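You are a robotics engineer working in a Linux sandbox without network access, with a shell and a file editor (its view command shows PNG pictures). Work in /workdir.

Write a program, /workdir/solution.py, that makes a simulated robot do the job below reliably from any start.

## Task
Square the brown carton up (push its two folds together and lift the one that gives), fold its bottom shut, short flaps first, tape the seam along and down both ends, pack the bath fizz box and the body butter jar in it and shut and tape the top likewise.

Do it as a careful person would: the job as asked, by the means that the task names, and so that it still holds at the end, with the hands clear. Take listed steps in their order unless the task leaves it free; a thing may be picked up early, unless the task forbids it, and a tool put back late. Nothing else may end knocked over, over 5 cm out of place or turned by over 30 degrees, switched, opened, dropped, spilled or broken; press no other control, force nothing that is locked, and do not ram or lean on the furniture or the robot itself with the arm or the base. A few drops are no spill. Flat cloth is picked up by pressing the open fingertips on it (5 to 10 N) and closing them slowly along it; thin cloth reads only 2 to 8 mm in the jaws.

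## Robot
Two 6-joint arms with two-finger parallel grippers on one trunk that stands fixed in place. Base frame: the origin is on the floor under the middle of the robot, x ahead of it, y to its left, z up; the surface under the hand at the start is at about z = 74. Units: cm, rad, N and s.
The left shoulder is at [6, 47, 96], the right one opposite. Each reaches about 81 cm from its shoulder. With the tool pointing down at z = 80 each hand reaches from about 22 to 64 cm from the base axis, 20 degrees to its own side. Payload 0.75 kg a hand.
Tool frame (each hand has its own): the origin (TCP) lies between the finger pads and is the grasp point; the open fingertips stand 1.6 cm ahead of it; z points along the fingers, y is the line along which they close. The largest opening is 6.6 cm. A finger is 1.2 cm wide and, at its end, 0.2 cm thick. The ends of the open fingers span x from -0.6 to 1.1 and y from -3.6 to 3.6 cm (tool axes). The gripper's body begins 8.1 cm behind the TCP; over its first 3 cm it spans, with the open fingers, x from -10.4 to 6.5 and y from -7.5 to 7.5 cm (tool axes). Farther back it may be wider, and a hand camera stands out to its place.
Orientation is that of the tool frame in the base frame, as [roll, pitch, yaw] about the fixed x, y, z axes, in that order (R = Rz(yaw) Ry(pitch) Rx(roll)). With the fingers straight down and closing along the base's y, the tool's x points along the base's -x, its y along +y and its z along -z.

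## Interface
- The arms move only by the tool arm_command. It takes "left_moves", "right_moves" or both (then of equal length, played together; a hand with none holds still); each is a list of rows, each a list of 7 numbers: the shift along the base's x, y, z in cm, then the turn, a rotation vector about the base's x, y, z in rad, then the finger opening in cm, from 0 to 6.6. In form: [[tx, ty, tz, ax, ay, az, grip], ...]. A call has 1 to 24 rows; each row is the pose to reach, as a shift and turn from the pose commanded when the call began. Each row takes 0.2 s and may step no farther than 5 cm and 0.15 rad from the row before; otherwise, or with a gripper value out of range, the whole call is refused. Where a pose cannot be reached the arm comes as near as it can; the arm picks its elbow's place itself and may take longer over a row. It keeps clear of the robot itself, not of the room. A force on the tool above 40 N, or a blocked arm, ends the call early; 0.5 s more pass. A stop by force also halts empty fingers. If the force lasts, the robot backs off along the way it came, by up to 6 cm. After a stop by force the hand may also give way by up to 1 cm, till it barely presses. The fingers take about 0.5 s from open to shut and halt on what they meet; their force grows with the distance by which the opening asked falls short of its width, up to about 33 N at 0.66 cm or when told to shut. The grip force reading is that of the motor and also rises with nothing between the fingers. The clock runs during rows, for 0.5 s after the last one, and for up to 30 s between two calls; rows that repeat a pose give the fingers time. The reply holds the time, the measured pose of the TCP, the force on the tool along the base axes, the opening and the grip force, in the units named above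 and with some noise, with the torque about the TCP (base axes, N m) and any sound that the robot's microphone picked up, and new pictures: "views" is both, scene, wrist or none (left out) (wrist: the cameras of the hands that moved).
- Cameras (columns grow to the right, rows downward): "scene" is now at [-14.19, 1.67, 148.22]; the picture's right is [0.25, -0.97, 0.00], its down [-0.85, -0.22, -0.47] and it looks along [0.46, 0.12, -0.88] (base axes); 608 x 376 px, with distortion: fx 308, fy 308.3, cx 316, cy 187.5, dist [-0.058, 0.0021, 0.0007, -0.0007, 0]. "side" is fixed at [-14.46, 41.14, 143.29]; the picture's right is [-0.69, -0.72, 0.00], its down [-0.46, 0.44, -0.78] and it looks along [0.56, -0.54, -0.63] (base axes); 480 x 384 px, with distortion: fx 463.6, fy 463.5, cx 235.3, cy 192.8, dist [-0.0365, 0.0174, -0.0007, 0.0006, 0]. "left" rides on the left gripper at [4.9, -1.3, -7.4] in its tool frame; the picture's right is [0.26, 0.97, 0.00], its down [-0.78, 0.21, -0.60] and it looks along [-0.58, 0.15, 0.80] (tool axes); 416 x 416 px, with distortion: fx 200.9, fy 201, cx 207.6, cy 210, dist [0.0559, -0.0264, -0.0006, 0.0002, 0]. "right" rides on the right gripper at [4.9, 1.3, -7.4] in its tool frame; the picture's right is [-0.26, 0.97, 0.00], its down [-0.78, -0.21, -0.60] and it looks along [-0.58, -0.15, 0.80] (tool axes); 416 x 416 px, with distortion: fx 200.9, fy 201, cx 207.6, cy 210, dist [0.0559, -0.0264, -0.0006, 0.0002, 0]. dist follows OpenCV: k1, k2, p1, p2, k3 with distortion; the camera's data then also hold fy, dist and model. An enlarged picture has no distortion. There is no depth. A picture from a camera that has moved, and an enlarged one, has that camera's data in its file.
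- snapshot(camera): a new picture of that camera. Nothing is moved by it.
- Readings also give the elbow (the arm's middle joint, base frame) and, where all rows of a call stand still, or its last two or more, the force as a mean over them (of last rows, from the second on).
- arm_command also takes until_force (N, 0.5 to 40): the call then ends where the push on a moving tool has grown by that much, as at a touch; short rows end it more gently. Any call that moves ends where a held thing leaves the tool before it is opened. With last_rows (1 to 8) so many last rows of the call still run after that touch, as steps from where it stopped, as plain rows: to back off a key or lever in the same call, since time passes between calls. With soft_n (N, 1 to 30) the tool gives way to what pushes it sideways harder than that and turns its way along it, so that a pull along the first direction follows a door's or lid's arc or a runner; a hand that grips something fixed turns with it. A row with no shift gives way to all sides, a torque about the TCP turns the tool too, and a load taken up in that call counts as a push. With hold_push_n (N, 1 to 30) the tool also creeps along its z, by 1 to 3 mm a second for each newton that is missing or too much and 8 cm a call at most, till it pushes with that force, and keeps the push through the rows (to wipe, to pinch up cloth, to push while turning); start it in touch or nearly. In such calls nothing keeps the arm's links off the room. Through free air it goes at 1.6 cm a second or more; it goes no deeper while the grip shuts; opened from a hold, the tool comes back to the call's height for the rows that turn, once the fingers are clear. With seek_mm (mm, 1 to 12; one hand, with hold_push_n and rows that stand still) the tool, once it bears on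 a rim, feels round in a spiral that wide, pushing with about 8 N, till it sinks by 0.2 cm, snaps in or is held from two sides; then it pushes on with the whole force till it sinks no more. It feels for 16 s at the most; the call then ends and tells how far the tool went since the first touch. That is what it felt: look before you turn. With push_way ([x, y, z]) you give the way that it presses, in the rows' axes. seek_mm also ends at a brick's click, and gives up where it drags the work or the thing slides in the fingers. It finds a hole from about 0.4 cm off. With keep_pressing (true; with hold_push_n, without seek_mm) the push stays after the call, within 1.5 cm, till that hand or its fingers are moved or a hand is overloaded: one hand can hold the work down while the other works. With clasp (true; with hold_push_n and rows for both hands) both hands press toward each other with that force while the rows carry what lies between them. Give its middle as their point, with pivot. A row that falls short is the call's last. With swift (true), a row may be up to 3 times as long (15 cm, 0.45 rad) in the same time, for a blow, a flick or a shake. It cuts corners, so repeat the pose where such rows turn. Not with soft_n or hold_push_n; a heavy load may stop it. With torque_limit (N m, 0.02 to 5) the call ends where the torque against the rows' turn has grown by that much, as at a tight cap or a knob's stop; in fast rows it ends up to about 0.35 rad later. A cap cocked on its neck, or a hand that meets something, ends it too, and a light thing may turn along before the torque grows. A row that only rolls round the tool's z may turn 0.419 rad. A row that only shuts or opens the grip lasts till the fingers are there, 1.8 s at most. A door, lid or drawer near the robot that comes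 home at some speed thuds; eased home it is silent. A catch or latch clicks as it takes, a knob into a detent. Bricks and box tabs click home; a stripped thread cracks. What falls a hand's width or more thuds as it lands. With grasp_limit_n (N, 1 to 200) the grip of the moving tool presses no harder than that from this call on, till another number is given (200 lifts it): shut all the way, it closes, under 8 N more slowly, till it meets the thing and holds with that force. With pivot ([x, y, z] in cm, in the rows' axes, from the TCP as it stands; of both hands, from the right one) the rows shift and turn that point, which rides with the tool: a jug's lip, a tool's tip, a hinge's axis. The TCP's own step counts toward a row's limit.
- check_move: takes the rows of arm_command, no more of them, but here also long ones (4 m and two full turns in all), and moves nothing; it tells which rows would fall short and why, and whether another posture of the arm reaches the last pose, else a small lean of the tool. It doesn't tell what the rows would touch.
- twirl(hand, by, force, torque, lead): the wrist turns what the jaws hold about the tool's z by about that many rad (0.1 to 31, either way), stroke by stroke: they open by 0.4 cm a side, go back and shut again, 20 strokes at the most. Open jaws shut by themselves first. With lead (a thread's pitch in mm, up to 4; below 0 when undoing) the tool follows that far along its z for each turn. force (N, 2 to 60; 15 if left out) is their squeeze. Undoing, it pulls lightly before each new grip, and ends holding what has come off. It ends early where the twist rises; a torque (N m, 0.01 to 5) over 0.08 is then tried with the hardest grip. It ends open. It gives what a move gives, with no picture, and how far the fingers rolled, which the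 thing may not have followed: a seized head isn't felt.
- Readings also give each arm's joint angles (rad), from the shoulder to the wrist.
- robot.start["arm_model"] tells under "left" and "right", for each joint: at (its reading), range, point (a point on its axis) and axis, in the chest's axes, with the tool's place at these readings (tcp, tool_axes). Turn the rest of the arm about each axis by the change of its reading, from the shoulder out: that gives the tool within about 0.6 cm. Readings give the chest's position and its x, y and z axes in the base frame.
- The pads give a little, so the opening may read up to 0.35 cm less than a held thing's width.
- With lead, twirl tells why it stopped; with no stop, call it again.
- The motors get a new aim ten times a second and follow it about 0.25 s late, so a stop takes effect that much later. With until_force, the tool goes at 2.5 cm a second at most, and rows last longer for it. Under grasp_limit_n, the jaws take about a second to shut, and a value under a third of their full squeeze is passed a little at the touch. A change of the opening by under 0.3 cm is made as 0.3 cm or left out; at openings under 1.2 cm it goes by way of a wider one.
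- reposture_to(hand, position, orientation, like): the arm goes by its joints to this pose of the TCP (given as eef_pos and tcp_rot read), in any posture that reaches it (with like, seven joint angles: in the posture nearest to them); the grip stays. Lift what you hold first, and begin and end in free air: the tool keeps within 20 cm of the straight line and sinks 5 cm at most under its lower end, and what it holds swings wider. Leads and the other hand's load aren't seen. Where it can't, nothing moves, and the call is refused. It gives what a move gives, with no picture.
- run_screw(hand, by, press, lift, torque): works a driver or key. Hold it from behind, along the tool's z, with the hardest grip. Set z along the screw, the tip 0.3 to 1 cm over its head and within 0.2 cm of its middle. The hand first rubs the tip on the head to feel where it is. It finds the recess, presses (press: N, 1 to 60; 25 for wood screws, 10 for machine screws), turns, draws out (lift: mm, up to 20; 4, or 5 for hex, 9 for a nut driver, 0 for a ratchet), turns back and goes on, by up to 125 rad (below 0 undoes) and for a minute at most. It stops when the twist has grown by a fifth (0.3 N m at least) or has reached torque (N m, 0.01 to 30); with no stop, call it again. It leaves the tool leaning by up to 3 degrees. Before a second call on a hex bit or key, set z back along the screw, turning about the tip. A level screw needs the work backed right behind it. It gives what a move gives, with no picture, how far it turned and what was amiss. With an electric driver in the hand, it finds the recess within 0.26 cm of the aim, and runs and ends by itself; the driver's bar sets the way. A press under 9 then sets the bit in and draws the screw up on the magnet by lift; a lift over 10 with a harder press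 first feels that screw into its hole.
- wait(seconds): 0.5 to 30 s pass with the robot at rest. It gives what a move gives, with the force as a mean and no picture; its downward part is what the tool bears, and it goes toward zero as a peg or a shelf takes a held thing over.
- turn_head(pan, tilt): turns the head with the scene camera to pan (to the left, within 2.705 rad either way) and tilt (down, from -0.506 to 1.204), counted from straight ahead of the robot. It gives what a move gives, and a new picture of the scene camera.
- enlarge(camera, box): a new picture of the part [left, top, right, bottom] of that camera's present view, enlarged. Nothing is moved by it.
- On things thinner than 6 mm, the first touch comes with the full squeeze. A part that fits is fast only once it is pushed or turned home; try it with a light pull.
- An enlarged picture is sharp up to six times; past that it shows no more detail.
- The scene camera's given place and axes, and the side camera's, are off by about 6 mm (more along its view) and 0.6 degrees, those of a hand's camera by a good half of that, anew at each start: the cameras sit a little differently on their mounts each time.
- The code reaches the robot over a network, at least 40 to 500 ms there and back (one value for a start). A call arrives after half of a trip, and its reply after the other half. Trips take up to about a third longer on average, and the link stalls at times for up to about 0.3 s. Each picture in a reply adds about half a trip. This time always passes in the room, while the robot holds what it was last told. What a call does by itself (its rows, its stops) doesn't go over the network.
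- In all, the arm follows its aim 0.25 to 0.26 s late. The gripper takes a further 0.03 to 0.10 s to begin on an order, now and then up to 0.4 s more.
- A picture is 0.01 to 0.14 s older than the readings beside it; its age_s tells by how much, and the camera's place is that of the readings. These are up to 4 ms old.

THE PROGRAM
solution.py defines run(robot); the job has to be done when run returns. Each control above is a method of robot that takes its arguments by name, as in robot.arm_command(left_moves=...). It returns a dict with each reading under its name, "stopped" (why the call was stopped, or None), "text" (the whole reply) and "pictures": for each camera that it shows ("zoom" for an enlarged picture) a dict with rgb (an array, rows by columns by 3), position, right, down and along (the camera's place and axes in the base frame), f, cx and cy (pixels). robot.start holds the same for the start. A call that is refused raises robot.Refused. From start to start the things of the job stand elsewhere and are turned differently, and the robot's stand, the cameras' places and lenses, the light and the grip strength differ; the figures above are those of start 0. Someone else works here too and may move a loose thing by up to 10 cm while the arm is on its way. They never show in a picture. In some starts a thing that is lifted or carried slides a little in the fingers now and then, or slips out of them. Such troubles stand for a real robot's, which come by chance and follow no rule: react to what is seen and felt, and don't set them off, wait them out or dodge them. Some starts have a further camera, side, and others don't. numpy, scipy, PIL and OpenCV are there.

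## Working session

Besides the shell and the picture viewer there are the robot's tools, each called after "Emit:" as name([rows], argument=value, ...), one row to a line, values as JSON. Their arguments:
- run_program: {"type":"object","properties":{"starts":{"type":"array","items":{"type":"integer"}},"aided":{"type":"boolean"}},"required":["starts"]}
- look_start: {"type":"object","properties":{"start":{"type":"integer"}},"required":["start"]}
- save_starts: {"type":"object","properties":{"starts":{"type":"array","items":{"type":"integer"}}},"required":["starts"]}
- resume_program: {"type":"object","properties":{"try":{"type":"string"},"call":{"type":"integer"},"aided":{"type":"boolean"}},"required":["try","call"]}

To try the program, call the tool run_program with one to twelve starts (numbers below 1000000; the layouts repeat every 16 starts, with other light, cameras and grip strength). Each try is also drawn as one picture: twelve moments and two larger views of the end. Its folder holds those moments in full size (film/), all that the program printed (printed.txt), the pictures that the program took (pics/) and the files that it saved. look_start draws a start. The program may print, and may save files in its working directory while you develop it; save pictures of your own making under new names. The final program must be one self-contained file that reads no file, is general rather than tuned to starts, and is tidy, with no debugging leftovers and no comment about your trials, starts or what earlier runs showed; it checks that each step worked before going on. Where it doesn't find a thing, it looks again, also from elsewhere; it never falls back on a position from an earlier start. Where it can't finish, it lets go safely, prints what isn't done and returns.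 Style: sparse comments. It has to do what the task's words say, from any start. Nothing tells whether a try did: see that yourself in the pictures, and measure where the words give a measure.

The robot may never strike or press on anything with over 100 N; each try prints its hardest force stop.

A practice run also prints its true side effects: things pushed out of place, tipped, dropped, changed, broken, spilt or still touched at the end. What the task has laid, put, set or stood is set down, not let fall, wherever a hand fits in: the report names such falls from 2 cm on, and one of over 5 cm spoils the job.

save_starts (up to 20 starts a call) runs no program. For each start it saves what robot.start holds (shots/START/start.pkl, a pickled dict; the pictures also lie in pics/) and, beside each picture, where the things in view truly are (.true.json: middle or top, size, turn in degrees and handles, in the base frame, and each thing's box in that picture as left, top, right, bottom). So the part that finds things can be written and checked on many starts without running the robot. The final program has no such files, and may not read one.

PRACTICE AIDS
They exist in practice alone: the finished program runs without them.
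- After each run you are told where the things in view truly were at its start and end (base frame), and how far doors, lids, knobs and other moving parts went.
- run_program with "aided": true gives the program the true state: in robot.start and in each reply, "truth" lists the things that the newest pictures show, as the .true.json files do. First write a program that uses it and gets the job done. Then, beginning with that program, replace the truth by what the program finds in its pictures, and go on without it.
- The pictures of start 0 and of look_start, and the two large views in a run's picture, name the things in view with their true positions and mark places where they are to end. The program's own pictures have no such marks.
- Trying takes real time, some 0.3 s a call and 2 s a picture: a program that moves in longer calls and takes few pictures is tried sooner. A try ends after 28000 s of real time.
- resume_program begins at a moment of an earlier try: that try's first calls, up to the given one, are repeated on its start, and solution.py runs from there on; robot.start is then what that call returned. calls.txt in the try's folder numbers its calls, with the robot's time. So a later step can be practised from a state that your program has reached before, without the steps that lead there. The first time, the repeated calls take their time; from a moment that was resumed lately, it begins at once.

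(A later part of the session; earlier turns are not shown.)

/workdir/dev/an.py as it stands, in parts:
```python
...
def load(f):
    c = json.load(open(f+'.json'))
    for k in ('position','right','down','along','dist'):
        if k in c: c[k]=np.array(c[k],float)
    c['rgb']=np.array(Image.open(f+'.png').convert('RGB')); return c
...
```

```bash
cd /workdir && cat dev/dbg.py && cat dev/e11.py
```

```text
import json, pickle, os
from PIL import Image
np.set_printoptions(precision=2, suppress=True, linewidth=160)
def log(*a):
    with open('log.txt','a') as f: print(*a, file=f)
def truth(g): return {t['name']:t for t in g.read.get('truth') or []}
def fmt(v,d=1): return ','.join(f'{x:.{d}f}' for x in v)
def state(g, tag='', hands=HANDS, rot=False):
    T = truth(g); out = f"{tag} t={g.read['clock']:.0f} "
    c = T.get('brown carton')
    if c: out += f"C={fmt(c['centre'])} y{c['yaw']:.0f} t{c['tilt']} "
    for n in sorted(T):
        t = T[n]
        if 'now' in t and (abs(t['now'])>0.5 and 'flap' in n or 'left wall' in n or 'right wall' in n and 'brown carton left wall' not in T): out += ''.join(w[0] for w in n.split()[2:])+f"={t['now']:.0f} "
    for h in hands:
        out += f"| {h[0]} {fmt(g.tip(h))} e={fmt(g.lag(h))} F={fmt(g.force(h),0)} "
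        if rot: out += f"re={fmt(np.degrees(logm(g.rot(h)@g.arm[h].R.T)))} o={g.opening(h)} "
    log(out+(' STOP '+g.read['stopped'][11:70] if g.read['stopped'] else '')+''.join(' SHORT '+str(v)[:110] for k,v in g.read.items() if 'out of reach' in k))
    with open('truth.jsonl','a') as fo: fo.write(json.dumps({'tag':tag,'t':g.read['clock'],'truth':g.read.get('truth'),'aim':{h:[g.arm[h].p.tolist(),g.arm[h].R.tolist()] for h in HANDS},'r':{k:v for k,v in g.read.items() if k not in('pictures','truth','arm_model')}})+'\n')
def snap(g,cam): return g.take(g.robot.snapshot(camera=cam))['pictures'][cam]
def zoom(g,cam,P,half):
    c = g.cams[cam]; H,W = c['rgb'].shape[:2]
    u,v = project(c,P); hw = half*c['f']/np.linalg.norm(np.asarray(P)-c['position']); hh = hw*H/W
    box = [int(max(0,u-hw)),int(max(0,v-hh)),int(min(W,u+hw)),int(min(H,v+hh))]
    try: return g.take(g.robot.enlarge(camera=cam,box=box))['pictures']['zoom']
    except g.robot.Refused as e: log('refused',e)
def head(g,pan,tilt): return g.take(g.robot.turn_head(pan=pan,tilt=tilt))
def tp(P,R,grip=None): return (np.asarray(P,float)-TIP*R[:,2],R,grip)
import re, time
def which():
    m = re.search(r'start(\d+)', os.getcwd())
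    return int(m.group(1)) if m else -1
def tl(g,*names):
    T=truth(g)
    for n in T:
        if any(k in n for k in names): log('   ',{k:v for k,v in T[n].items() if k not in('box','size','moves','shut_open')})
ROLLER = vec(23.5,-3.4,0)
def gun_truth(g, R0):
    from scipy.optimize import least_squares
    t = truth(g).get('red tape gun')
    if not t: return None
    c,o = vec(*t['centre']),vec(*t['handles'][0])
    def res(w):
        R=expm(w)@R0; dy=(np.arctan2(R[1,0],R[0,0])-np.radians(t['yaw'])+np.pi)%(2*np.pi)-np.pi
        return np.r_[(R@vec(9.34,1.70,0)-(c-o))/0.05, dy*np.hypot(*R[:2,0])/0.006, (np.arccos(R[2,2])-np.radians(t['tilt']))/0.006, w/0.2]
    R=expm(least_squares(res,np.zeros(3)).x)@R0
    return (o+c-R@vec(9.34,1.70,0))/2, R
class Held:
    def __init__(s,g,phi=38,gx=4.3):
        s.g=g; s.R=(turn(Y,-phi)@DOWN).T; s.p=vec(0,0,1.4)-s.R@vec(gx,0,-1.7)
    def measure(s,tag=''):
        g=s.g; m=gun_truth(g,g.rot('right')@s.R)
        if m is None or np.linalg.norm(m[0]-g.pos('right'))>9: log('   no gun'); return
        R=g.rot('right').T@m[1]; p=g.rot('right').T@(m[0]-g.pos('right'))
        log(f'   gun {tag} roller={fmt(m[0]+m[1]@ROLLER)} axis={fmt(m[1][:,2],2)} dR={fmt(np.degrees(logm(s.R.T@R)))} droller={fmt(p+R@ROLLER-s.p-s.R@ROLLER)}')
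        return p,R
    def update(s,tag=''):
        m=s.measure(tag)
        if m: s.p,s.R=m
    def pose(s,P,lean,az=0):
        Rg=turn(Z,az)@turn(Y,90-lean)@turn(X,90); R=Rg@s.R.T
        return (vec(*P)-R@(s.p+s.R@ROLLER),R,0)
def pick_gun(g,gx=4.3):
    g.go('right',vec(30,-28,106)); head(g,-0.5,0.85)
    t = truth(g).get('red tape gun',{'yaw':10,'handles':[[32.1,-46.3,76.9]]}); G = turn(Z,t['yaw']); o = vec(*t['handles'][0])
    R = G@DOWN; p = o+G@vec(gx,0,-0.2)
    g.move({'right':[(p+12*Z,R,5),(p+5*Z,R,5)]}); g.settle('right')
    g.go('right',p,speed=6); g.go('right',grip=0); g.take(g.robot.wait(seconds=0.5))
    g.shift('right',G@vec(3,0,20),speed=8)
    return Held(g),p,R
WALLS=('front','right','back','left')
def parts_model(c,R,th,fl):
    """truth-like points of the carton; fl[(wall,end)] in degrees"""
    d=vec(np.cos(th),0,np.sin(th)); n=vec(-np.sin(th),0,np.cos(th)); out={}
    for w,mid,inw,h in(('front',-7.525*d,Z,4.3),('back',7.525*d,-Z,4.3),('right',10.5*X,n,3.9),('left',-10.5*X,-n,3.9)):
        m=mid-0.175*inw
        out['brown carton'+('' if w=='front' else f' {w} wall'),'centre']=m
        for e,s in(('top',1),('bottom',-1)):
            f=np.radians(fl.get((w,e),0)); p=m+s*h*Y
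            out[f'brown carton {w} {e} flap','pivot']=p; out[f'brown carton {w} {e} flap','centre']=p+3.8*(s*Y*np.cos(f)+inw*np.sin(f))
    return {k:c+R@v for k,v in out.items()}
class CT: pass
def carton_truth(T):
    fl={(w,e):T[f'brown carton {w} {e} flap']['now'] for w in WALLS for e in('top','bottom') if f'brown carton {w} {e} flap' in T}
    ths=[T[f'brown carton {w} wall']['now'] if w!='back' else 180-T['brown carton back wall']['now'] for w in WALLS[1:] if f'brown carton {w} wall' in T]
    best=None
    for th in ([np.mean(ths)] if ths else range(0,136,1)):
        M=parts_model(np.zeros(3),np.eye(3),np.radians(th),fl); K=[k for k in M if k[0] in T and k[1] in T[k[0]]]
        if len(K)<3: return None
        A=np.array([M[k] for k in K]); B=np.array([T[k[0]][k[1]] for k in K]); a,b=A.mean(0),B.mean(0)
        r,e=Rot.align_vectors(B-b,A-a)
        if best is None or e<best[0]: best=(e,th,r.as_matrix(),b-r.as_matrix()@a)
    t=CT(); t.err,t.th,t.R,t.c=best; t.fl=fl; return t
def cstate(g,tag='',hands=HANDS):
    t=carton_truth(truth(g)); out=f"{tag} t={g.read['clock']:.0f} "
    if t:
        out+=f"c={fmt(t.c)} e1={fmt(t.R[:,0],2)} top={fmt(t.R[:,1],2)} th={t.th:.0f} "
        for e in('bottom','top'): out+=e[0].upper()+'['+' '.join(f"{t.fl[w,e]:.0f}" if (w,e) in t.fl else '-' for w in ('front','back','right','left'))+'] '
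    for h in hands: out += f"| {h[0]} {fmt(g.tip(h))} e={fmt(g.lag(h))} F={fmt(g.force(h),0)} "
    log(out+(' STOP '+g.read['stopped'][11:70] if g.read['stopped'] else '')+''.join(' SHORT '+str(v)[:110] for k,v in g.read.items() if 'out of reach' in k)+''.join(f' {k}={v}' for k,v in g.read.items() if k=='heard'))
    with open('truth.jsonl','a') as fo: fo.write(json.dumps({'tag':tag,'t':g.read['clock'],'truth':g.read.get('truth'),'aim':{h:[g.arm[h].p.tolist(),g.arm[h].R.tolist()] for h in HANDS},'r':{k:v for k,v in g.read.items() if k not in('pictures','truth','arm_model')}})+'\n')
    return t
def save_ck(g,name,extra=None):
    g.take(g.robot.wait(seconds=0.5))
    pickle.dump({'arm':{h:dict(g.arm[h].__dict__) for h in HANDS},'cams':g.cams,'clock':g.read['clock'],'read':g.read,'extra':extra},open(f'ck_{name}.pkl','wb'))
    log(f"CK {name} {g.read['clock']}")
def load_ck(robot,path):
    d=pickle.load(open(path,'rb')); g=Rig.__new__(Rig); g.robot=robot; g.read=robot.start if 'left_eef_pos' in robot.start else d['read']; g.cams=d['cams']; g.arm={}
    for h in HANDS: g.arm[h]=Arm.__new__(Arm); g.arm[h].__dict__.update(d['arm'][h])
    return g,d['extra']
def mock_resume(robot,path):
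    g,extra=load_ck(robot,path)
    for h in HANDS: robot.q[h]=g.arm[h].q; robot.cmd[h]=g.arm[h].sent
    return g,extra
SIDE={'left':1,'right':-1}
def square(g):
    c = vec(*truth(g)['brown carton']['centre']); yaw=truth(g)['brown carton']['yaw']
    Q = turn(Z,yaw+90); W = lambda *v: vec(c[0],c[1],0)+Q@vec(*v)
    def RL(t): return Q@frame(turn(X,-t)@-Z, x=Y)
    def RR(t): return Q@frame(turn(X,t)@-Z, x=-Y)
    def wall():
        T=truth(g)
        return T['brown carton left wall']['now'] if 'brown carton left wall' in T else 180-T['brown carton back wall']['now']
    L,R = RL(22),RR(22)
    g.move({'left':[tp(W(0,13,82),L,0),tp(W(0,13,76),L,0)],'right':[tp(W(0,-28,82),R,0),tp(W(0,-28,76),R,0)]})
    g.settle(*HANDS)
    zl,zr=74.45,74.75
    for dl,dr in ((0,0),(0.15,0.15),(-0.1,0.3),(0.2,-0.2)):
        c = vec(*truth(g)['brown carton']['centre'])
        g.move({'left':[tp(W(0,12.5,zl+dl+.5),L),tp(W(0,11.3,zl+dl),L)],'right':[tp(W(0,-27.5,zr+dr+.5),R),tp(W(0,-26.3,zr+dr),R)]},speed=3)
        for k in range(3,7):
            yl,yr = 11.3-0.4*k, -26.3+0.4*k
            ok=g.move({'left':[tp(W(0,yl,zl+dl),L)],'right':[tp(W(0,yr,zr+dr),R)]},speed=2)
            if not ok or g.force('left')[1]-g.force('right')[1]>36: break
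        g.move({'right':[tp(W(0,yr+.05,zr+dr+1.2),R),tp(W(0,yr+.3,zr+dr+3.2),R)]},speed=2); cstate(g,'up')
        if wall()>4 or 'mock' in os.getcwd(): break
        g.move({'right':[tp(W(0,yr,zr),R)]},speed=4)
        g.move({'left':[tp(W(0,yl+0.5,zl),L),tp(W(0,13,zl+0.3),L)],'right':[tp(W(0,yr-0.5,zr),R),tp(W(0,-28,zr+0.3),R)]},speed=4)
    def at(th,rho,tl_,tr_,mid,inl=0,inr=0):
        r,a=np.radians([rho,th-rho]); A=21*vec(0,np.cos(r),np.sin(r)); C=15*vec(0,-np.cos(a),np.sin(a))
        B=vec(0,mid-(A+C)[1]/2,74.35); L,R=RL(tl_),RR(tr_); d=min(1,rho/15)*0.8; e=min(1,(th-rho)/20)*0.7
        return {'left':tp(W(*(B+A+(0.1-inl)*Y))+L[:,2]*d+L[:,0]*0.5*d,L),'right':tp(W(*(B+C+inr*Y))+R[:,2]*e+R[:,0]*0.35,R)}
    def go(*a,speed=5):
        g.move({h:[v] for h,v in at(*a).items()},speed=speed); cstate(g,f'at {a[:2]}')
    for a in ((25,0,22,22,-6.8,0.5,0.3),(40,8,22,22,-7,0.3,0.2),(60,20,25,22,-7),(75,28,28,22,-7),(90,37,32,24,-7),(105,46,36,26,-7),(120,56,40,30,-7),(133,66,40,34,-7)): go(*a)
    zoom(g,'scene',W(0,-7,84),26)
    g.take(g.robot.wait(seconds=10)); cstate(g,'held')
    for a in ((120,68,38,40,-7),(108,72,34,46,-7),(100,78,30,50,-7),(97,85,30,52,-7),(95,91,30,52,-7)): go(*a)
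    zoom(g,'scene',W(0,-7,84),26)
    g.move({'left':[(g.arm['left'].p+vec(0,6,0),None,None)],'right':[(g.arm['right'].p+vec(0,-4,2),None,None)]},speed=3); cstate(g,'released')
def clasp_poses(c,V,d,tilt,gap,grip=6.6):
    out={}; t=np.radians(tilt)
    for h,s in SIDE.items():
        R=frame(-s*V*np.cos(t)-d*np.sin(t),x=s*V*np.sin(t)-d*np.cos(t))
        out[h]=(c+s*V*(7.87+gap)-R@vec(-0.6 if tilt else 0.25,0,TIP),R,grip)
    return out
def both(g,*steps,**o): return g.move({h:[s[h] for s in steps] for h in HANDS},**o)
def rebend(g,poses,bend):
    g.move({h:[(vec(*g.arm[h].p[:2],max(g.arm[h].p[2],poses[h][0][2])),None,poses[h][2])] for h in poses})
    for h,(p,R,_) in poses.items():
        q=g.arm[h].ik(p,R,bend)
        if q is None: raise Trouble('no ik')
        g.repose(h,q)
    cstate(g,'rebent')
def squeeze(g,pose,V,want=14):
    both(g,pose(0.5),speed=4); base=(g.force('left')-g.force('right'))@V
    for gap in np.arange(-0.4,-2.2,-0.3):
        both(g,pose(gap),speed=2); f=(g.force('left')-g.force('right'))@V-base; cstate(g,f'squeeze {gap:.1f} f={f:.0f}')
        if f>want: break
    return gap
def stand(g,T=0):
    snap(g,'scene'); t=cstate(g,'lying'); w=t.R[:,1]; U=unit(vec(w[0],w[1],0)); V=np.cross(Z,U); c=t.c
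    if 'mock' in os.getcwd(): c=vec(35,-7,84.85)
    c=vec(c[0],c[1],84.85); yaw=np.degrees(np.arctan2(U[1],U[0])); c1=vec(32.5,-6,0); yaw1=-14
    def at(a,up,gap,skew=0):
        r=np.radians(a); z=74+11.9*np.sin(r)+10.85*np.cos(r)+up; k=a/90; Q=turn(Z,yaw*(1-k)+yaw1*k)@turn(Y,a)
        P=clasp_poses(vec(*(c*(1-k)+c1*k)[:2],z)+Q@vec(-1.5,0,2.5),Q@Y,-Q@X,T,gap)
        return {h:(p+SIDE[h]*skew/2*Q@Z,R,o) for h,(p,R,o) in P.items()}
    rebend(g,at(0,10,7),-1); both(g,at(0,0,3.5)); g.settle(*HANDS); cstate(g,'beside')
    gap=squeeze(g,lambda k:at(0,0,k),V)
    both(g,at(0,2.5,gap),speed=4); cstate(g,'lifted')
    for a in (30,60,90):
        both(g,*[at(b,2.5,gap) for b in (a-20,a-10,a)],speed=8); cstate(g,f'{a}')
    both(g,at(90,0.4,gap),speed=3); t=cstate(g,'down'); skew=0
    for _ in range(4):
        e=-15*np.cos(np.radians(t.th))
        if abs(e)<0.15 or 'mock' in os.getcwd(): break
        skew+=e; both(g,at(90,0.4,gap,skew),speed=2); t=cstate(g,f'skew {skew:.1f}')
    both(g,at(90,0,gap,skew),at(90,0,3,skew),speed=3); cstate(g,'free'); zoom(g,'scene',t.c,26)
    both(g,at(90,13,8))
STAGES=[('lying',square),('standing',stand)]
def run(robot):
    todo=STAGES
    if CK:
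        g,extra=(mock_resume if 'mock' in os.getcwd() else load_ck)(robot,CK); todo=STAGES[[s[0] for s in STAGES].index(STAGE)+1:]
    else:
        g = Rig(robot)
        for h in HANDS: g.repose(h)
        head(g,0.0,0.85)
    for name,f in todo:
        f(g); snap(g,'scene'); cstate(g,name); save_ck(g,name)
```

```bash
cd /workdir && cat dev/e14.py && cat dev/e15.py && cat dev/e16.py && cat res.py && cat last.sh && cat dev/mock.py
```

```text
END={'left':-1,'right':1}
class Rim:
    def __init__(s,g,tag='rim'):
        t=cstate(g,tag)
        if 'mock' in os.getcwd(): t=CT(); t.c=vec(31.9,-5.9,85.9); t.R=turn(Z,-12)@np.diag([-1.,1,-1])[:,[0,2,1]]; t.th=np.pi/2
        U=unit(vec(*t.R[:2,0],0)); s.U=U*np.sign(U[0]); s.V=np.cross(Z,s.U); s.c=t.c; s.o=t.c+3.9*Z
    def at(s,u,v,h): return s.o+u*s.U+v*s.V+h*Z
    def long(s,h,f,tilt,r=5.6,off=0.4,u=0,up=0):
        k=SIDE[h]; a=np.radians(f); R=frame(turn(s.U,-k*tilt)@-Z,x=-k*s.V)
        return tp(s.at(u,k*(7.7-r*np.sin(a)+off*np.cos(a)),0.4+up+r*np.cos(a)+off*np.sin(a)),R,0)
    def end(s,h,A,H,o):
        e=END[h]; k=SIDE[h]; inw=-e*s.U; M=turn(s.U,-k*(20 if e>0 else 12)); up_=M@Z; t=np.radians(25)
        z=inw*np.sin(t)-up_*np.cos(t); R=frame(z,x=M@(k*s.V)); across=inw*np.cos(t)+up_*np.sin(t)
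        return tp(s.at(e*(10.68-A),0,H)-across*o/2,R,o)
    def short(s,h,f,lead=0):
        a=np.radians(f); r=np.interp(f,(30,105),(5.9,4.2)); A=r*np.sin(a)-0.3*np.cos(a); H=r*np.cos(a)+0.3*np.sin(a)
        return s.end(h,A+lead*np.interp(f,(0,15,45,75),(0,1,1,0)),H,min(np.interp(f,(15,60),(1,6)),(A+0.2)/0.9 if f>95 else 9))
    def wedge(s,u,hh,tilt=25,side=12,v=2.5):
        M=turn(s.U,-side); t=np.radians(tilt); z=s.U*np.sin(t)-M@Z*np.cos(t); across=s.U*np.cos(t)+M@Z*np.sin(t)
        return tp(s.at(u,v,hh)-3.45*across,frame(z,x=-M@s.V),6.6)
    def hold(s,u,hh,tilt=20):
        return tp(s.at(u,0,hh),frame(turn(s.V,-tilt)@-Z,x=s.U),6.6)
def two(f,*a,**k): return {h:f(h,*a,**k) for h in HANDS}
PARK={'left':vec(28,20,107),'right':vec(28,-29,107)}
def transit(g,m,poses,bend=1):
    g.move({h:[(PARK[h],None,None)] for h in poses},speed=18)
    for h,(p,R,o) in poses.items():
        if g.arm[h].q[4]*bend<0: g.repose(h,g.arm[h].ik(PARK[h],R,bend))
    g.move({h:[(PARK[h],R,o)] for h,(p,R,o) in poses.items()},free=True,spin=0.65)
    g.move({h:[v] for h,v in poses.items()},speed=18)
def splay(g):
    m=Rim(g); pose=lambda f,**k: two(m.long,f,22,off=-0.6,**k)
    transit(g,m,pose(20,up=6)); both(g,pose(20)); g.settle(*HANDS); cstate(g,'ready')
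    for fs in ((0,-15,-30),(-45,-60),(-75,-90),(-105,)):
        both(g,*[pose(f) for f in fs],speed=5); cstate(g,f'f {fs[-1]}')
    zoom(g,'scene',m.c,26)
    both(g,pose(-80),pose(-50,up=1),pose(-50,up=7),speed=8); cstate(g,'back')
def shorts(g):
    m=Rim(g)
    transit(g,m,{h:m.end(h,-1,10,1) for h in HANDS}); both(g,two(m.end,-2,8,1)); both(g,{'left':m.end('left',-2,1,1),'right':m.end('right',-2,5.9,1)}); g.settle(*HANDS); cstate(g,'ready')
    g.move({'left':[m.end('left',0,1,1)]},speed=4)
    for h in ('right','left'):
        if h=='left': g.move({h:[m.end(h,-1.5,1,1),m.end(h,-1.5,5.9,1)]},speed=8)
        for fs in ((0,15),(30,),(45,60),(75,90),(105,)):
            g.move({h:[m.short(h,f,0.8) for f in fs]},speed=4); cstate(g,f'{h} {fs[-1]}')
    zoom(g,'scene',m.c,26)
    both(g,two(m.short,120),speed=4); cstate(g,'120')
    both(g,two(m.short,100),two(m.short,75),two(m.end,3,5,6),two(m.end,3,9,6),speed=7); cstate(g,'back')
def longs(g):
    m=Rim(g)
    transit(g,m,{'left':m.wedge(5.0,12),'right':m.long('right',-70,40,r=11,u=3,up=6)}); g.move({'left':[m.wedge(5.0,5)],'right':[m.long('right',-85,40,r=9.5,u=3)]}); g.settle(*HANDS); cstate(g,'ready')
    for u,hh in ((5,2.5),(5,1),(4.8,-0.2)):
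        g.move({'left':[m.wedge(u,hh)]},speed=4); cstate(g,f'wedge {hh}')
    zoom(g,'scene',m.c,26)
    for fs in ((-85,-70,-55),(-40,-25),(-10,0),(15,30),(45,60),(75,90)):
        g.move({'right':[m.long('right',f,40,u=3) for f in fs]},speed=5); cstate(g,f'right {fs[-1]}')
        if fs[-1] in(30,90): zoom(g,'scene',m.c,26)
    g.move({'left':[m.wedge(4,3),m.wedge(3,9)]},speed=6); m2=Rim(g,'out')
    transit(g,m,{'left':m.long('left',-70,40,r=11,up=6)}); g.move({'left':[m.long('left',-85,40,r=9.5)]})
    for fs in ((-85,-70,-55,-40,-25),(-10,0,15,30),(45,60,75,90)):
        g.move({'left':[m2.long('left',f,40) for f in fs]},speed=5); cstate(g,f'left {fs[-1]}')
    g.take(g.robot.wait(seconds=3)); zoom(g,'scene',m.c,26)
    both(g,*[{'left':m2.long('left',f,40,up=up),'right':m.long('right',f,40,u=3,up=up)} for f,up in((70,0),(45,0),(25,0),(0,6))],speed=7); cstate(g,'back'); zoom(g,'scene',m.c,26)
STAGES=[('lying',square),('standing',stand),('shorts',shorts),('splayed',splay),('longs',longs)]
SEEN=set()
def news(g):
    for n,t in truth(g).items():
        if 'carton' not in n and n not in SEEN or 'tape' in n and 'gun' not in n: log('   NEW',{k:v for k,v in t.items() if k!='box'})
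        SEEN.add(n)
    for k,v in g.read.items():
        if k not in SEEN and k not in('pictures','truth','text') and not k.startswith(('left_','right_')): log('   KEY',k,str(v)[:150])
        if 'sound' not in k: SEEN.add(k)
def holding(g):
    m=Rim(g)
    g.move({'right':[m.long('right',f,40,u=3) for f in (15,35,55,75,92)]},speed=6)
    p,R,o=m.hold(-6.5,9); transit(g,m,{'left':(p+1.5*m.V,R,o)})
    for hh,v in ((4,1.5),(1.5,0.5),(0.3,0),(-0.5,0)):
        p,R,o=m.hold(-6.5,hh); g.move({'left':[(p+v*m.V,R,o)]},speed=4); cstate(g,f'hold {hh}')
    g.move({'right':[m.long('right',90,40,u=3,up=3),m.long('right',60,40,u=3,up=9)]},speed=8); cstate(g,'alone'); zoom(g,'scene',m.c,26)
    transit(g,m,{'right':(vec(30,-30,106),DOWN,5)})
    H,p,R=pick_gun(g); head(g,-0.25,0.85); H.update('lifted')
    g.arm['right'].gun=(H.p,H.R,p,R)
def taping(g):
    snap(g,'scene'); m=Rim(g); H=Held(g); az=np.degrees(np.arctan2(m.U[1],m.U[0]))
    if 'mock' not in os.getcwd(): H.p,H.R=g.arm['right'].gun[:2]
    def P(u,h,lean,v=0): return H.pose(m.at(u,v,h),lean,az)
    def step(tag,*ps,speed=4,pic=False):
        ok=g.move({'right':[P(*p) for p in ps]},speed=speed); cstate(g,tag); news(g)
        t=gun_truth(g,g.rot('right')@H.R)
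        if t: r=t[0]+t[1]@ROLLER-m.o; log(f'      roller u,v,h={r@m.U:.1f},{r@m.V:.1f},{r[2]:.1f} lean={np.degrees(np.arctan2(t[1][:,0]@m.U,-t[1][2,0])):.0f} axis={fmt(t[1][:,2],2)}')
        if pic: zoom(g,'scene',m.c,24)
    g.move({'right':[P(9,6,-10,-16)]},free=True); snap(g,'scene'); H.update('upright')
    g.move({'right':[P(14.5,0,-12,-12),P(14.5,-5.5,-15)]},speed=10); g.settle('right'); H.update('far')
    step('touch',(11.9,-5.5,-15),speed=2); step('press',(11.4,-5.5,-15),speed=2); snap(g,'right')
    step('up',(11.4,-2.5,-15)); step('up',(11.4,0.5,-12))
    step('corner',(11.2,1.2,-10),(10.5,1.4,-8),speed=2)
    step('top',(6,1.3,-5),pic=True); step('top',(1.5,1.3,0),pic=True); snap(g,'right')
    g.arm['right'].rim=m.__dict__
STAGES=[('longs',None),('holding',holding),('half',taping)]
def look_from(g,h,eye,target,up=Z):
    """hand camera at eye, looking at target"""
    k=SIDE[h]; C=np.column_stack([[0.26*k,0.97,0],[-0.78,0.21*k,-0.6],[-0.58,0.15*k,0.8]]); a=unit(target-eye); r=unit(np.cross(a,up))
    u,_,vt=np.linalg.svd(np.column_stack([r,np.cross(a,r),a])@C.T); R=u@vt
    return (eye-R@vec(4.9,-1.3*k,-7.4),R,None)
def rest(g):
    m=Rim.__new__(Rim); H=Held(g)
    m.__dict__.update(g.arm['right'].rim); az=np.degrees(np.arctan2(m.U[1],m.U[0])); H.p,H.R=g.arm['right'].gun[:2]
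    snap(g,'scene'); H.update('half')
    def P(u,h,lean,v=0): return H.pose(m.at(u,v,h),lean,az)
    def step(tag,*ps,speed=4,pic=False):
        ok=g.move({'right':[P(*p) for p in ps]},speed=speed); cstate(g,tag,('right',)); news(g)
        t=gun_truth(g,g.rot('right')@H.R)
        if t: r=t[0]+t[1]@ROLLER-m.o; log(f'      roller u,v,h={r@m.U:.1f},{r@m.V:.1f},{r[2]:.1f} lean={np.degrees(np.arctan2(t[1][:,0]@m.U,-t[1][2,0])):.0f} axis={fmt(t[1][:,2],2)} q={fmt(g.joints("right"),2)}')
        if pic: zoom(g,'scene',m.c,24); snap(g,'left')
    g.shift('left',vec(-1,0,3),speed=4); cstate(g,'left up'); g.shift('left',vec(0,20,6)); cstate(g,'left off')
    p,R,_=look_from(g,'left',m.at(4,24,14),m.at(0,0,0),up=-m.V); g.move({'left':[(p,R,6.6)]},free=True); zoom(g,'scene',m.c,24); snap(g,'left')
    step('top',(-4,1.3,3),(-8,1.3,5),pic=True)
    step('top',(-10.3,1.3,5),(-11.5,1.0,5),speed=3,pic=True)
    step('beyond',(-13,1.2,5),(-16,1.2,0),speed=3,pic=True)
    step('lift',(-16,4,-5),speed=3,pic=True)
    step('tilt',(-16,1,-15),(-16,-1,-25),speed=3,pic=True)
    step('tilt',(-17,-2,-32),speed=3,pic=True)
    step('lift',(-17,8,-15),speed=3,pic=True)
STAGES.append(('rest',rest))
def byjoints(g,h,*qs):
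    for q in qs: g.repose(h,q)
class Gun:
    def __init__(s,g,m):
        s.g=g; s.m=m; s.H=Held(g); s.H.p,s.H.R=g.arm['right'].gun[:2]; s.az=np.degrees(np.arctan2(m.U[1],m.U[0])); s.cam='side' if 'side' in g.cams else 'scene'
    def P(s,u,h,lean,v=0): return s.H.pose(s.m.at(u,v,h),lean,s.az)
    def step(s,tag,*ps,speed=4,pic=None):
        g,m=s.g,s.m
        ok=g.move({'right':[s.P(*p) for p in ps]},speed=speed); cstate(g,tag,('right',))
        t=gun_truth(g,g.rot('right')@s.H.R)
        if t: r=t[0]+t[1]@ROLLER-m.o; log(f'      roller u,v,h={r@m.U:.1f},{r@m.V:.1f},{r[2]:.1f} lean={np.degrees(np.arctan2(t[1][:,0]@m.U,-t[1][2,0])):.0f} axis={fmt(t[1][:,2],2)} T={g.read["right_ft_torque"]} est={fmt((g.pos("right")+g.rot("right")@(s.H.p+s.H.R@ROLLER)-m.o)@np.column_stack([m.U,m.V,Z]))}')
        if pic is not None: zoom(g,s.cam,m.at(pic,0,-1),13); snap(g,'scene')
    def keep(s): s.g.arm['right'].gun=(s.H.p,s.H.R,*s.g.arm['right'].gun[2:]); s.g.arm['right'].rim=s.m.__dict__
def resume_gun(g):
    m=Rim.__new__(Rim); m.__dict__.update(g.arm['right'].rim); snap(g,'scene'); return m,Gun(g,m)
def first(g):
    snap(g,'scene'); m=Rim(g); G=Gun(g,m); P=G.P; step=G.step
    a=g.arm['right']; p,R,_=P(12,8,0,-20); q=a.ik(p,R,-1); log('q',a.q,q)
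    g.shift('right',6*Z); g.move({'right':[(p,R,0)]},free=-1); log(g.joints('right')); snap(g,'scene'); G.H.update('upright')
    g.move({'right':[P(14.5,0,-12,-12),P(14.5,-5,-10)]},speed=10); g.settle('right'); G.H.update('far')
    step('press',(11.5,-5,-10),(9.5,-5,-10),speed=3)
    step('up',(9.5,-2,-10),(10.3,0.3,-10),speed=3)
    step('corner',(10.5,0.9,-10),(9.5,0.9,-8),speed=2)
    step('top',(0.5,0.8,0),pic=5)
    g.shift('left',vec(-1,0,3),speed=4); cstate(g,'left up'); g.shift('left',vec(0,14,4))
    p,R,o=tp(m.at(2,5.3,0),m.long('left',90,35)[1],0)
    g.move({'left':[(p+8*m.V+6*Z,R,o)]},free=True); g.move({'left':[(p+3*Z,R,o)]}); g.move({'left':[(p-0.4*Z,R,o)]},speed=4); cstate(g,'steady')
    step('top',(-9,0.8,5),pic=0); G.keep()
def cut(g):
    m,G=resume_gun(g); step=G.step
    G.cam='scene'
    g.shift('left',-0.4*Z,speed=2)
    step('edge',(-11,1.0,3),(-13,1.2,3),speed=3)
    step('lean',(-14,1,25),(-15,1,62),speed=3)
    G.H.update('leaned'); step('aimed',(-13.2,0.6,62),speed=3); G.H.update('again'); step('aimed',(-13.0,0.6,62),speed=3)
    for u in (-11.8,-10.6): step(f'in {u}',(u,0.6,62),speed=2)
    for h in (-1,-2.5,-4.5): step(f'down {h}',(-10.6,h,62),speed=3,pic=-11)
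    for L,u,h in ((52,-11,-5),(42,-11.5,-5.5)): step(f'tip {L}',(u,h,L),speed=3,pic=-11)
    step('away',(-15,-5,42),speed=3); step('up',(-16,3,35),speed=6,pic=-11)
    g.shift('left',vec(0,0,3)); g.shift('left',vec(0,8,6)); g.move({'right':[G.P(0,7,30),G.P(4,10,0,-18)]}); g.take(g.robot.wait(seconds=3)); zoom(g,'scene',m.c,20); zoom(g,G.cam,m.c,20); news(g)
def held(g):
    m=Rim(g)
    g.move({'right':[m.long('right',f,40,u=3) for f in (15,35,55,75,92)]},speed=6)
    p,R,o=m.hold(-6.5,9); transit(g,m,{'left':(p+1.5*m.V,R,o)})
    for hh,v in ((4,1.5),(1.5,0.5),(0.3,0),(-0.5,0)):
        p,R,o=m.hold(-6.5,hh); g.move({'left':[(p+v*m.V,R,o)]},speed=4); cstate(g,f'hold {hh}')
    g.move({'right':[m.long('right',90,40,u=3,up=3),m.long('right',60,40,u=3,up=9)]},speed=8); cstate(g,'alone')
    transit(g,m,{'right':(vec(30,-30,106),DOWN,5)})
FLIP=turn(Z,180)
def pick(g,gx=4.3):
    head(g,-0.5,0.85); a=g.arm['right']
    t = truth(g).get('red tape gun',{'yaw':10,'handles':[[32.1,-46.3,76.9]]}); G = turn(Z,t['yaw']); o = vec(*t['handles'][0])
    p = o+G@vec(gx,0,-0.2); q=a.ik(p,G@DOWN); q[5]=min(q[5]+np.pi,2.98); R=a.fk(q)[1]
    g.move({'right':[(p+18*Z,R,5)]},free=True,spin=0.65); g.move({'right':[(p+5*Z,R,5)]}); g.settle('right')
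    g.go('right',p,speed=6); g.go('right',grip=0); g.take(g.robot.wait(seconds=0.5))
    H=Held(g); H.R=FLIP@H.R; H.p=FLIP@H.p
    for k in (3,3,4,5,9):
        g.shift('right',vec(0,0,k),speed=6); H.measure(f'lift {k}')
    head(g,-0.35,0.85); H.update('lifted'); zoom(g,'scene',g.pos('right'),22); log(H.p,H.R)
    a.gun=(H.p,H.R,p,R)
STAGES=[('longs',None),('held',held),('gun',pick),('first',first),('cut',cut)]
#!/usr/bin/env python3
"""res.py FILE RUN CK : builds solution.py resuming from a checkpoint, prints the call number"""
import sys,re,os,glob
src=''.join(open(f'/workdir/dev/{n}.py').read() for n in sys.argv[1].split(','))
if len(sys.argv)>2:
    run=sys.argv[2]; d=f'/workdir/runs/{run}'
    t=float(re.search(rf'CK {sys.argv[3]} (\S+)',open(d+'/log.txt').read()).group(1))
    L=[l.split() for l in open(d+'/calls.txt') if l[0].isdigit()]
    k=min((l for l in L if 'wait' in l),key=lambda l:abs(float(l[1])-t)); print('resume',run,'call',k)
    src+=f"\nCK={d+'/ck_'+sys.argv[3]+'.pkl'!r}\nSTAGE={sys.argv[3]!r}\n"
else: src+="\nCK=STAGE=None\n"
open('/workdir/solution.py','w').write(src)
#!/bin/bash
# usage: last.sh cols scale [glob]
R=$(ls -d /workdir/runs/* | tail -1); echo $R; cat $R/log.txt 2>/dev/null | tail -${N:-60}
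python3 /workdir/mont.py /workdir/pics/m.png ${1:-3} ${2:-1} $(ls $R/pics/*${3:-zoom}.png | tail -${M:-12})
"""Dry run: python3 dev/mock.py START  (ideal arms, static truth)."""
import sys,os,pickle,json,copy,runpy,numpy as np
sys.path.insert(0,'/workdir/dev'); os.chdir('/workdir')
from core import *
from lay import L
class Mock:
    class Refused(Exception): pass
    def __init__(s,n):
        s.start=pickle.load(open(f'/workdir/shots/{n%16}/start.pkl','rb'))
        T=dict(L[n%16]); T.setdefault('red tape gun',{'name':'red tape gun','centre':[41,-43,76.9],'yaw':10,'tilt':0,'handles':[[32.1,-46.3,76.9]]})
        s.start['truth']=list(T.values()); s.r={k:v for k,v in s.start.items() if k not in('pictures','arm_model')}; s.r['stopped']=None; s.r['text']=''
        s.arm={h:Arm(s.start,h) for h in HANDS}; s.q={h:np.array(s.start[h+'_joint angles'])[s.arm[h].used] for h in HANDS}
        s.cmd={h:s.arm[h].fk(s.q[h])[:2] for h in HANDS}; s.trace=[]; s.calls=0
    def put(s,h,p,R,like=None):
        a=s.arm[h]; q=a.nearest(p,R,s.q[h] if like is None else like)
        if q is None: print('MOCK miss',h,p); q=s.q[h]
        if like is None and np.abs(q-s.q[h]).max()>0.45: print('MOCK jump',h,np.round(p),np.round(q,2),np.round(s.q[h],2))
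        s.q[h]=q; s.r[h+'_eef_pos']=list(p); s.r[h+'_tcp_rot']=list(Rot.from_matrix(R).as_euler('xyz')); s.r[h+'_joint angles']=list(np.insert(q,2,0))
    def reply(s,dt=0.5,pics=()):
        s.r['clock']+=dt; s.calls+=1; r=dict(s.r); r['pictures']={k:s.start['pictures'].get(k,s.start['pictures']['scene']) for k in pics}; return r
    def arm_command(s,left_moves=None,right_moves=None,**o):
        M={h:m for h,m in(('left',left_moves),('right',right_moves)) if m}; n=len(next(iter(M.values())))
        for i in range(n):
            for h,m in M.items():
                p,R=s.cmd[h]; s.put(h,p+m[i][:3],expm(m[i][3:6])@R); s.r[h+'_opening']=m[i][6]
            s.trace.append((s.calls,dict(s.q),{h:s.r[h+'_opening'] for h in HANDS}))
        for h,m in M.items(): p,R=s.cmd[h]; s.cmd[h]=(p+m[-1][:3],expm(m[-1][3:6])@R)
        return s.reply(0.2*n+0.7)
    def reposture_to(s,hand,position,orientation,like=None):
        R=Rot.from_euler('xyz',orientation).as_matrix(); s.put(hand,np.array(position),R,np.delete(like,2)); s.cmd[hand]=(np.array(position),R); return s.reply(2)
    def snapshot(s,camera): return s.reply(.2,[camera])
    def enlarge(s,camera,box): return s.reply(.2,['zoom'])
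    def turn_head(s,pan,tilt): return s.reply(1,['scene'])
    def wait(s,seconds): return s.reply(seconds)
if __name__=='__main__':
    n=int(sys.argv[1]); m=Mock(n); d=f'/tmp/mock_start{n}'; os.makedirs(d,exist_ok=True); os.chdir(d); os.system('rm -f log.txt truth.jsonl')
    try: runpy.run_path('/workdir/solution.py')['run'](m)
    finally:
        print('calls',m.calls,'clock',round(m.r['clock']))
        for h in HANDS:
            Q=np.array([t[1][h] for t in m.trace]); print(h,'qmin',Q.min(0).round(2),'qmax',Q.max(0).round(2))
        pickle.dump(m.trace,open('trace.pkl','wb'))
```

View /workdir/start0/pics/000_scene.png

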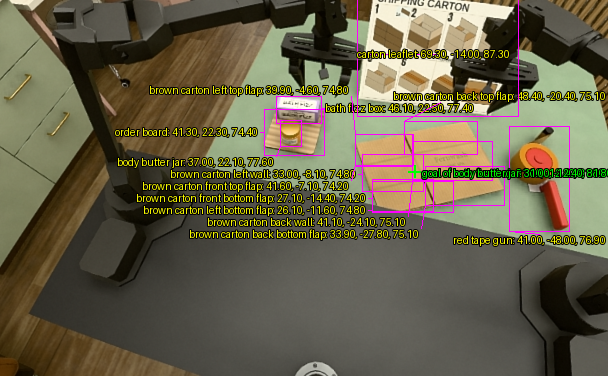

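```bash
cd /workdir && ls runs | tail -12; cat runs/040_start44/log.txt | cut -c1-260; ls runs/040_start44 runs/040_start44/pics; cat shots/12/pics/000_scene.true.json | python3 -c "
import json,sys
d=json.load(sys.stdin)
for t in (d if isinstance(d,list) else d.get('things',d)): print(t)"; cat dev/lay.py
```

```text
029_start44
030_start44
031_start44
032_start44
033_start44
034_start44
035_start44
036_start44
037_start44
038_start44
039_start44
040_start44
edge t=305 c=31.9,-6.5,85.9 e1=-0.98,0.18,0.00 top=-0.00,0.00,-1.00 th=88 B[90 90 90 90] T[-4 6 0 0] | r 22.2,-2.4,110.1 e=-0.0,-0.3,0.5 F=7,12,-3 
      roller u,v,h=-13.6,-1.0,1.2 lean=1 axis=-0.15,-0.99,0.04 T=[0.1, 0.07, 0.31] est=-13.2,-0.0,1.7
lean t=315 c=31.9,-6.6,85.9 e1=-0.98,0.18,0.00 top=-0.00,0.00,-1.00 th=88 B[90 90 90 90] T[-4 6 0 0] | r 3.7,0.9,102.2 e=0.4,-0.4,-0.4 F=6,-10,-2 
      roller u,v,h=-13.9,-2.4,-0.6 lean=58 axis=-0.29,-0.96,0.03 T=[-0.06, 0.52, 0.26] est=-15.2,-0.9,-0.1
   gun leaned roller=17.8,-6.2,89.2 axis=-0.29,-0.96,0.03 dR=1.7,-4.8,-0.7 droller=1.8,-0.1,-0.9
aimed t=316 c=31.9,-6.6,85.9 e1=-0.98,0.18,0.00 top=-0.00,-0.00,-1.00 th=88 B[90 90 90 90] T[-4 6 0 0] | r 3.8,0.8,101.8 e=0.5,-0.2,-0.7 F=-6,11,-8 
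      roller u,v,h=-13.2,-1.0,-0.6 lean=60 axis=-0.21,-0.98,0.02 T=[0.31, 0.27, -0.3] est=-13.2,-1.1,-0.6
   gun again roller=18.7,-5.0,89.2 axis=-0.21,-0.98,0.02 dR=0.3,0.3,-0.2 droller=-0.1,0.0,0.0
aimed t=317 c=31.9,-6.6,85.9 e1=-0.98,0.18,0.00 top=-0.00,-0.00,-1.00 th=88 B[90 90 90 90] T[-4 6 0 0] | r 4.1,0.7,101.7 e=0.5,-0.3,-0.7 F=-6,12,-11 
      roller u,v,h=-12.8,-1.2,-0.5 lean=61 axis=-0.21,-0.98,0.03 T=[0.37, 0.17, -0.15] est=-13.0,-1.2,-0.7
in -11.8 t=318 c=31.9,-6.6,85.9 e1=-0.98,0.18,-0.00 top=0.00,-0.00,-1.00 th=88 B[90 90 90 90] T[-4 6 0 0] | r 5.0,0.6,101.8 e=0.2,-0.2,-0.6 F=-8,12,-9 
      roller u,v,h=-12.0,-1.1,-0.6 lean=60 axis=-0.20,-0.98,0.04 T=[0.29, 0.39, -0.3] est=-12.1,-1.0,-0.7
in -10.6 t=319 c=32.2,-6.6,85.9 e1=-0.99,0.16,0.00 top=-0.00,0.00,-1.00 th=88 B[90 90 90 90] T[-2 2 0 0] | r 5.6,0.5,102.0 e=-0.4,-0.1,-0.4 F=-10,12,-8  heard=rip
      roller u,v,h=-11.7,-0.7,-0.7 lean=59 axis=-0.19,-0.98,0.02 T=[0.37, 0.73, -0.31] est=-11.7,-0.6,-0.8
down -1 t=320 c=32.2,-6.6,85.9 e1=-0.99,0.16,0.00 top=-0.00,0.00,-1.00 th=88 B[90 90 90 90] T[-2 2 0 0] | r 5.8,0.4,100.6 e=-0.1,-0.2,-0.2 F=-5,2,4  heard=rip
      roller u,v,h=-11.7,-0.8,-2.4 lean=57 axis=-0.20,-0.98,0.02 T=[-0.18, 1.06, 0.19] est=-11.5,-0.7,-2.3
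down -2.5 t=322 c=32.2,-6.6,85.9 e1=-0.99,0.16,0.00 top=-0.00,0.00,-1.00 th=88 B[90 90 90 90] T[-2 2 0 0] | r 5.8,0.5,99.0 e=-0.2,-0.1,-0.3 F=-5,1,3  heard=rip
      roller u,v,h=-11.7,-0.7,-3.9 lean=57 axis=-0.19,-0.98,0.02 T=[-0.22, 1.04, 0.16] est=-11.6,-0.6,-3.8
down -4.5 t=324 c=32.2,-6.6,85.9 e1=-0.99,0.16,0.00 top=-0.00,0.00,-1.00 th=88 B[90 90 90 90] T[-2 2 0 0] | r 5.8,0.5,97.2 e=-0.2,-0.2,-0.1 F=-5,3,4 
      roller u,v,h=-11.7,-0.6,-5.7 lean=57 axis=-0.20,-0.98,-0.00 T=[-0.23, 1.05, 0.16] est=-11.5,-0.6,-5.7
tip 52 t=326 c=32.2,-6.6,85.9 e1=-0.99,0.16,0.00 top=-0.00,-0.00,-1.00 th=88 B[90 90 90 90] T[-2 2 0 0] | r 8.0,0.1,98.9 e=0.1,-0.2,-0.6 F=-6,11,-11 
      roller u,v,h=-11.7,-0.7,-6.0 lean=49 axis=-0.20,-0.98,0.02 T=[0.32, 0.44, -0.18] est=-11.4,-0.8,-6.1
tip 42 t=328 c=32.2,-6.6,85.9 e1=-0.99,0.16,0.00 top=-0.00,-0.00,-1.00 th=88 B[90 90 90 90] T[-2 2 0 0] | r 10.4,-0.3,100.6 e=0.3,-0.2,-0.6 F=-4,13,-10 
      roller u,v,h=-12.2,-0.5,-6.2 lean=39 axis=-0.21,-0.98,-0.00 T=[0.38, 0.24, -0.22] est=-11.7,-0.7,-6.3
away t=330 c=32.2,-6.6,85.9 e1=-0.99,0.16,0.00 top=-0.00,-0.00,-1.00 th=88 B[90 90 90 90] T[-2 2 0 0] | r 7.0,0.4,101.6 e=0.4,-0.2,-0.1 F=4,-10,-1 
      roller u,v,h=-15.5,-0.3,-5.3 lean=39 axis=-0.20,-0.98,0.00 T=[-0.23, 0.24, 0.27] est=-15.1,-0.6,-5.4
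up t=333 c=32.2,-6.6,85.9 e1=-0.99,0.16,0.00 top=-0.00,-0.00,-1.00 th=88 B[90 90 90 90] T[-2 2 0 0] | r 7.9,0.3,110.5 e=0.2,-0.1,-0.4 F=-4,4,-9 
      roller u,v,h=-17.2,-0.5,2.3 lean=31 axis=-0.19,-0.98,0.02 T=[0.16, 0.2, -0.33] est=-16.6,-0.6,2.3
   NEW {'name': 'bath fizz box', 'centre': [46.5, 24.7, 77.4], 'size': [12.5, 4.8, 5.0], 'yaw': -86.0, 'tilt': 0, 'foot_top_z': [74.9, 79.9]}
   NEW {'name': 'body butter jar', 'centre': [37.4, 24.5, 77.6], 'size': [5.7, 5.7, 5.4], 'yaw': -89.0, 'tilt': 0, 'foot_top_z': [74.9, 80.3]}
   NEW {'name': 'red tape gun', 'centre': [36.8, -25.3, 115.3], 'size': [30.7, 12.5, 5.8], 'yaw': 94.0, 'tilt': 94, 'foot_top_z': [99.7, 130.9], 'handles': [[35.1, -25.7, 124.6]]}
   NEW {'name': 'order board', 'centre': [41.7, 24.6, 74.4], 'size': [15.0, 17.0, 0.9], 'yaw': -89.0, 'tilt': 0, 'foot_top_z': [74.0, 74.9]}
   KEY stopped None
   KEY clock 346.2
   KEY chest position [-0.0, -0.03, 95.99]
   KEY chest axes [[1.0, 0.0, -0.0001], [0.0, 1.0, 0.0], [0.0001, 0.0, 1.0]]
   KEY head pan, tilt [-0.353, 0.848]
cut t=346 c=32.2,-6.2,85.9 e1=-0.99,0.16,-0.00 top=0.00,0.00,-1.00 th=88 B[90 90 90 90] T[- 0 0 0] | l 34.9,6.7,98.5 e=0.0,0.2,0.5 F=10,-11,-1 | r 35.8,-23.1,120.0 e=-0.3,-0.1,0.2 F=-10,1,-10 
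CK cut 347.9
runs/040_start44:
calls.txt
ck_cut.pkl
film
film.png
log.txt
pics
printed.txt
solution.py
truth.jsonl

runs/040_start44/pics:
220_scene.json
220_scene.png
231_zoom.json
231_zoom.png
232_scene.json
232_scene.png
234_zoom.json
234_zoom.png
235_scene.json
235_scene.png
237_zoom.json
237_zoom.png
238_scene.json
238_scene.png
240_zoom.json
240_zoom.png
241_scene.json
241_scene.png
243_zoom.json
243_zoom.png
244_scene.json
244_scene.png
247_zoom.json
247_zoom.png
248_scene.json
248_scene.png
254_zoom.json
254_zoom.png
255_zoom.json
255_zoom.png
256_scene.json
256_scene.png
{'name': 'brown carton', 'centre': [34.7, -2.0, 74.2], 'size': [21.0, 8.6, 0.4], 'yaw': -87.0, 'tilt': 0, 'foot_top_z': [74.0, 74.3]}
{'name': 'bath fizz box', 'centre': [46.5, 24.6, 77.4], 'size': [12.5, 4.8, 5.0], 'yaw': -86.0, 'tilt': 0, 'foot_top_z': [74.9, 79.9], 'box': [300, 160, 345, 191]}
{'name': 'brown carton inside', 'top': [31.0, -2.2, 81.8], 'size': [19.8, 13.8], 'yaw': -87.0}
{'name': 'body butter jar', 'centre': [37.4, 24.4, 77.6], 'size': [5.7, 5.7, 5.4], 'yaw': -89.0, 'tilt': 0, 'foot_top_z': [74.9, 80.3], 'box': [302, 184, 322, 210]}
{'name': 'order board', 'centre': [41.7, 24.5, 74.4], 'size': [15.0, 17.0, 0.9], 'yaw': -89.0, 'tilt': 0, 'foot_top_z': [74.0, 74.9], 'box': [284, 175, 348, 222]}
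{'name': 'brown carton left bottom flap', 'centre': [26.9, 0.6, 74.8], 'handles': [[24.0, -1.9, 74.9]], 'moves': 'turns', 'axis': [0.05, -1.0, 0.03], 'pivot': [30.7, 0.8, 74.8], 'now': 0.0, 'shut_open': [90.0, 0.0], 'box': [352, 241, 414, 284]}
{'name': 'brown carton front bottom flap', 'centre': [26.6, -2.4, 74.2], 'handles': [[23.5, 0.8, 74.2]], 'moves': 'turns', 'axis': [-0.05, 1.0, 0.0], 'pivot': [30.4, -2.2, 74.2], 'now': 0.0, 'shut_open': [90.0, 0.0], 'box': [352, 259, 434, 294]}
{'name': 'brown carton left wall', 'centre': [34.6, 1.0, 74.8], 'moves': 'turns', 'axis': [-1.0, -0.05, 0.0], 'pivot': [35.0, -6.4, 74.9], 'now': 2.0, 'shut_open': [90.0, 0.0], 'box': [358, 217, 418, 257]}
{'name': 'brown carton back bottom flap', 'centre': [27.4, -17.4, 75.1], 'handles': [[24.6, -20.9, 75.1]], 'moves': 'turns', 'axis': [0.05, -1.0, 0.0], 'pivot': [31.2, -17.2, 75.1], 'now': 0.0, 'shut_open': [90.0, 0.0], 'box': [411, 257, 499, 312]}
{'name': 'brown carton back wall', 'centre': [35.6, -16.9, 75.1], 'moves': 'turns', 'axis': [-1.0, -0.05, 0.0], 'pivot': [36.1, -27.4, 74.9], 'now': 178.0, 'shut_open': [90.0, 0.0], 'box': [414, 229, 500, 282]}
{'name': 'brown carton left top flap', 'centre': [42.3, 1.5, 74.8], 'handles': [[45.3, 1.6, 74.8]], 'moves': 'turns', 'axis': [-0.05, 1.0, -0.03], 'pivot': [38.5, 1.3, 74.8], 'now': 0.0, 'shut_open': [90.0, 0.0], 'box': [366, 197, 420, 231]}
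{'name': 'brown carton front top flap', 'centre': [42.9, -1.5, 74.2], 'handles': [[45.8, -1.4, 74.2]], 'moves': 'turns', 'axis': [0.05, -1.0, 0.0], 'pivot': [39.1, -1.7, 74.2], 'now': 0.0, 'shut_open': [90.0, 0.0], 'box': [417, 210, 422, 231]}
{'name': 'brown carton back top flap', 'centre': [43.7, -16.5, 75.1], 'handles': [[46.6, -16.3, 75.1]], 'moves': 'turns', 'axis': [-0.05, 1.0, 0.0], 'pivot': [39.9, -16.7, 75.1], 'now': 0.0, 'shut_open': [90.0, 0.0], 'box': [420, 208, 496, 251]}
import json,glob,numpy as np,cv2
L={}
for s in range(16):
    T={}
    for f in sorted(glob.glob(f'shots/{s}/pics/*.true.json')):
        d=json.load(open(f))
        for t in (d if isinstance(d,list) else d['things']): T[t['name']]=t
    L[s]=T
if __name__=='__main__':
    im=np.full((4*330,4*480,3),255,np.uint8)
    for s,T in L.items():
        o=np.array([s%4*480+240,s//4*330+345]); P=lambda p:(o+np.array([-p[1],-p[0]])*3.6).astype(int)
        line=f'{s:2d} '
        for n,col in (('brown carton',(50,120,200)),('order board',(0,80,120)),('bath fizz box',(200,0,200)),('body butter jar',(0,180,220)),('red tape gun',(0,0,255)),('carton leaflet',(80,80,80))):
            t=T.get(n)
            if not t: line+=f'{n[-6:]} none | '; continue
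            c=np.array(t['centre'][:2]); a=np.radians(t['yaw']); u=np.array([np.cos(a),np.sin(a)]); v=np.array([-u[1],u[0]]); sz=np.array(t['size'][:2])
            line+=f"{n[-6:]} {c[0]:.0f},{c[1]:.0f} {t['yaw']:.0f} | "
            if n=='brown carton': c=c+7.5*u; sz=np.array([36,23.8])
            cv2.polylines(im,[np.array([P(c+i*u*sz[0]/2+j*v*sz[1]/2) for i,j in((1,1),(1,-1),(-1,-1),(-1,1))])],True,col,1)
        cv2.line(im,P((17,60)),P((17,-60)),(0,0,0)); cv2.putText(im,str(s),P((80,60)),0,0.7,(0,0,0),1)
        for y in(47,-47): cv2.circle(im,P((6,y)),4,(0,0,0),-1)
        cv2.drawMarker(im,P((38,-15)),(0,150,0))
        print(line)
    print(L[0]['red tape gun'],L[0]['carton leaflet'])
    cv2.imwrite('pics/lay.png',im)
```

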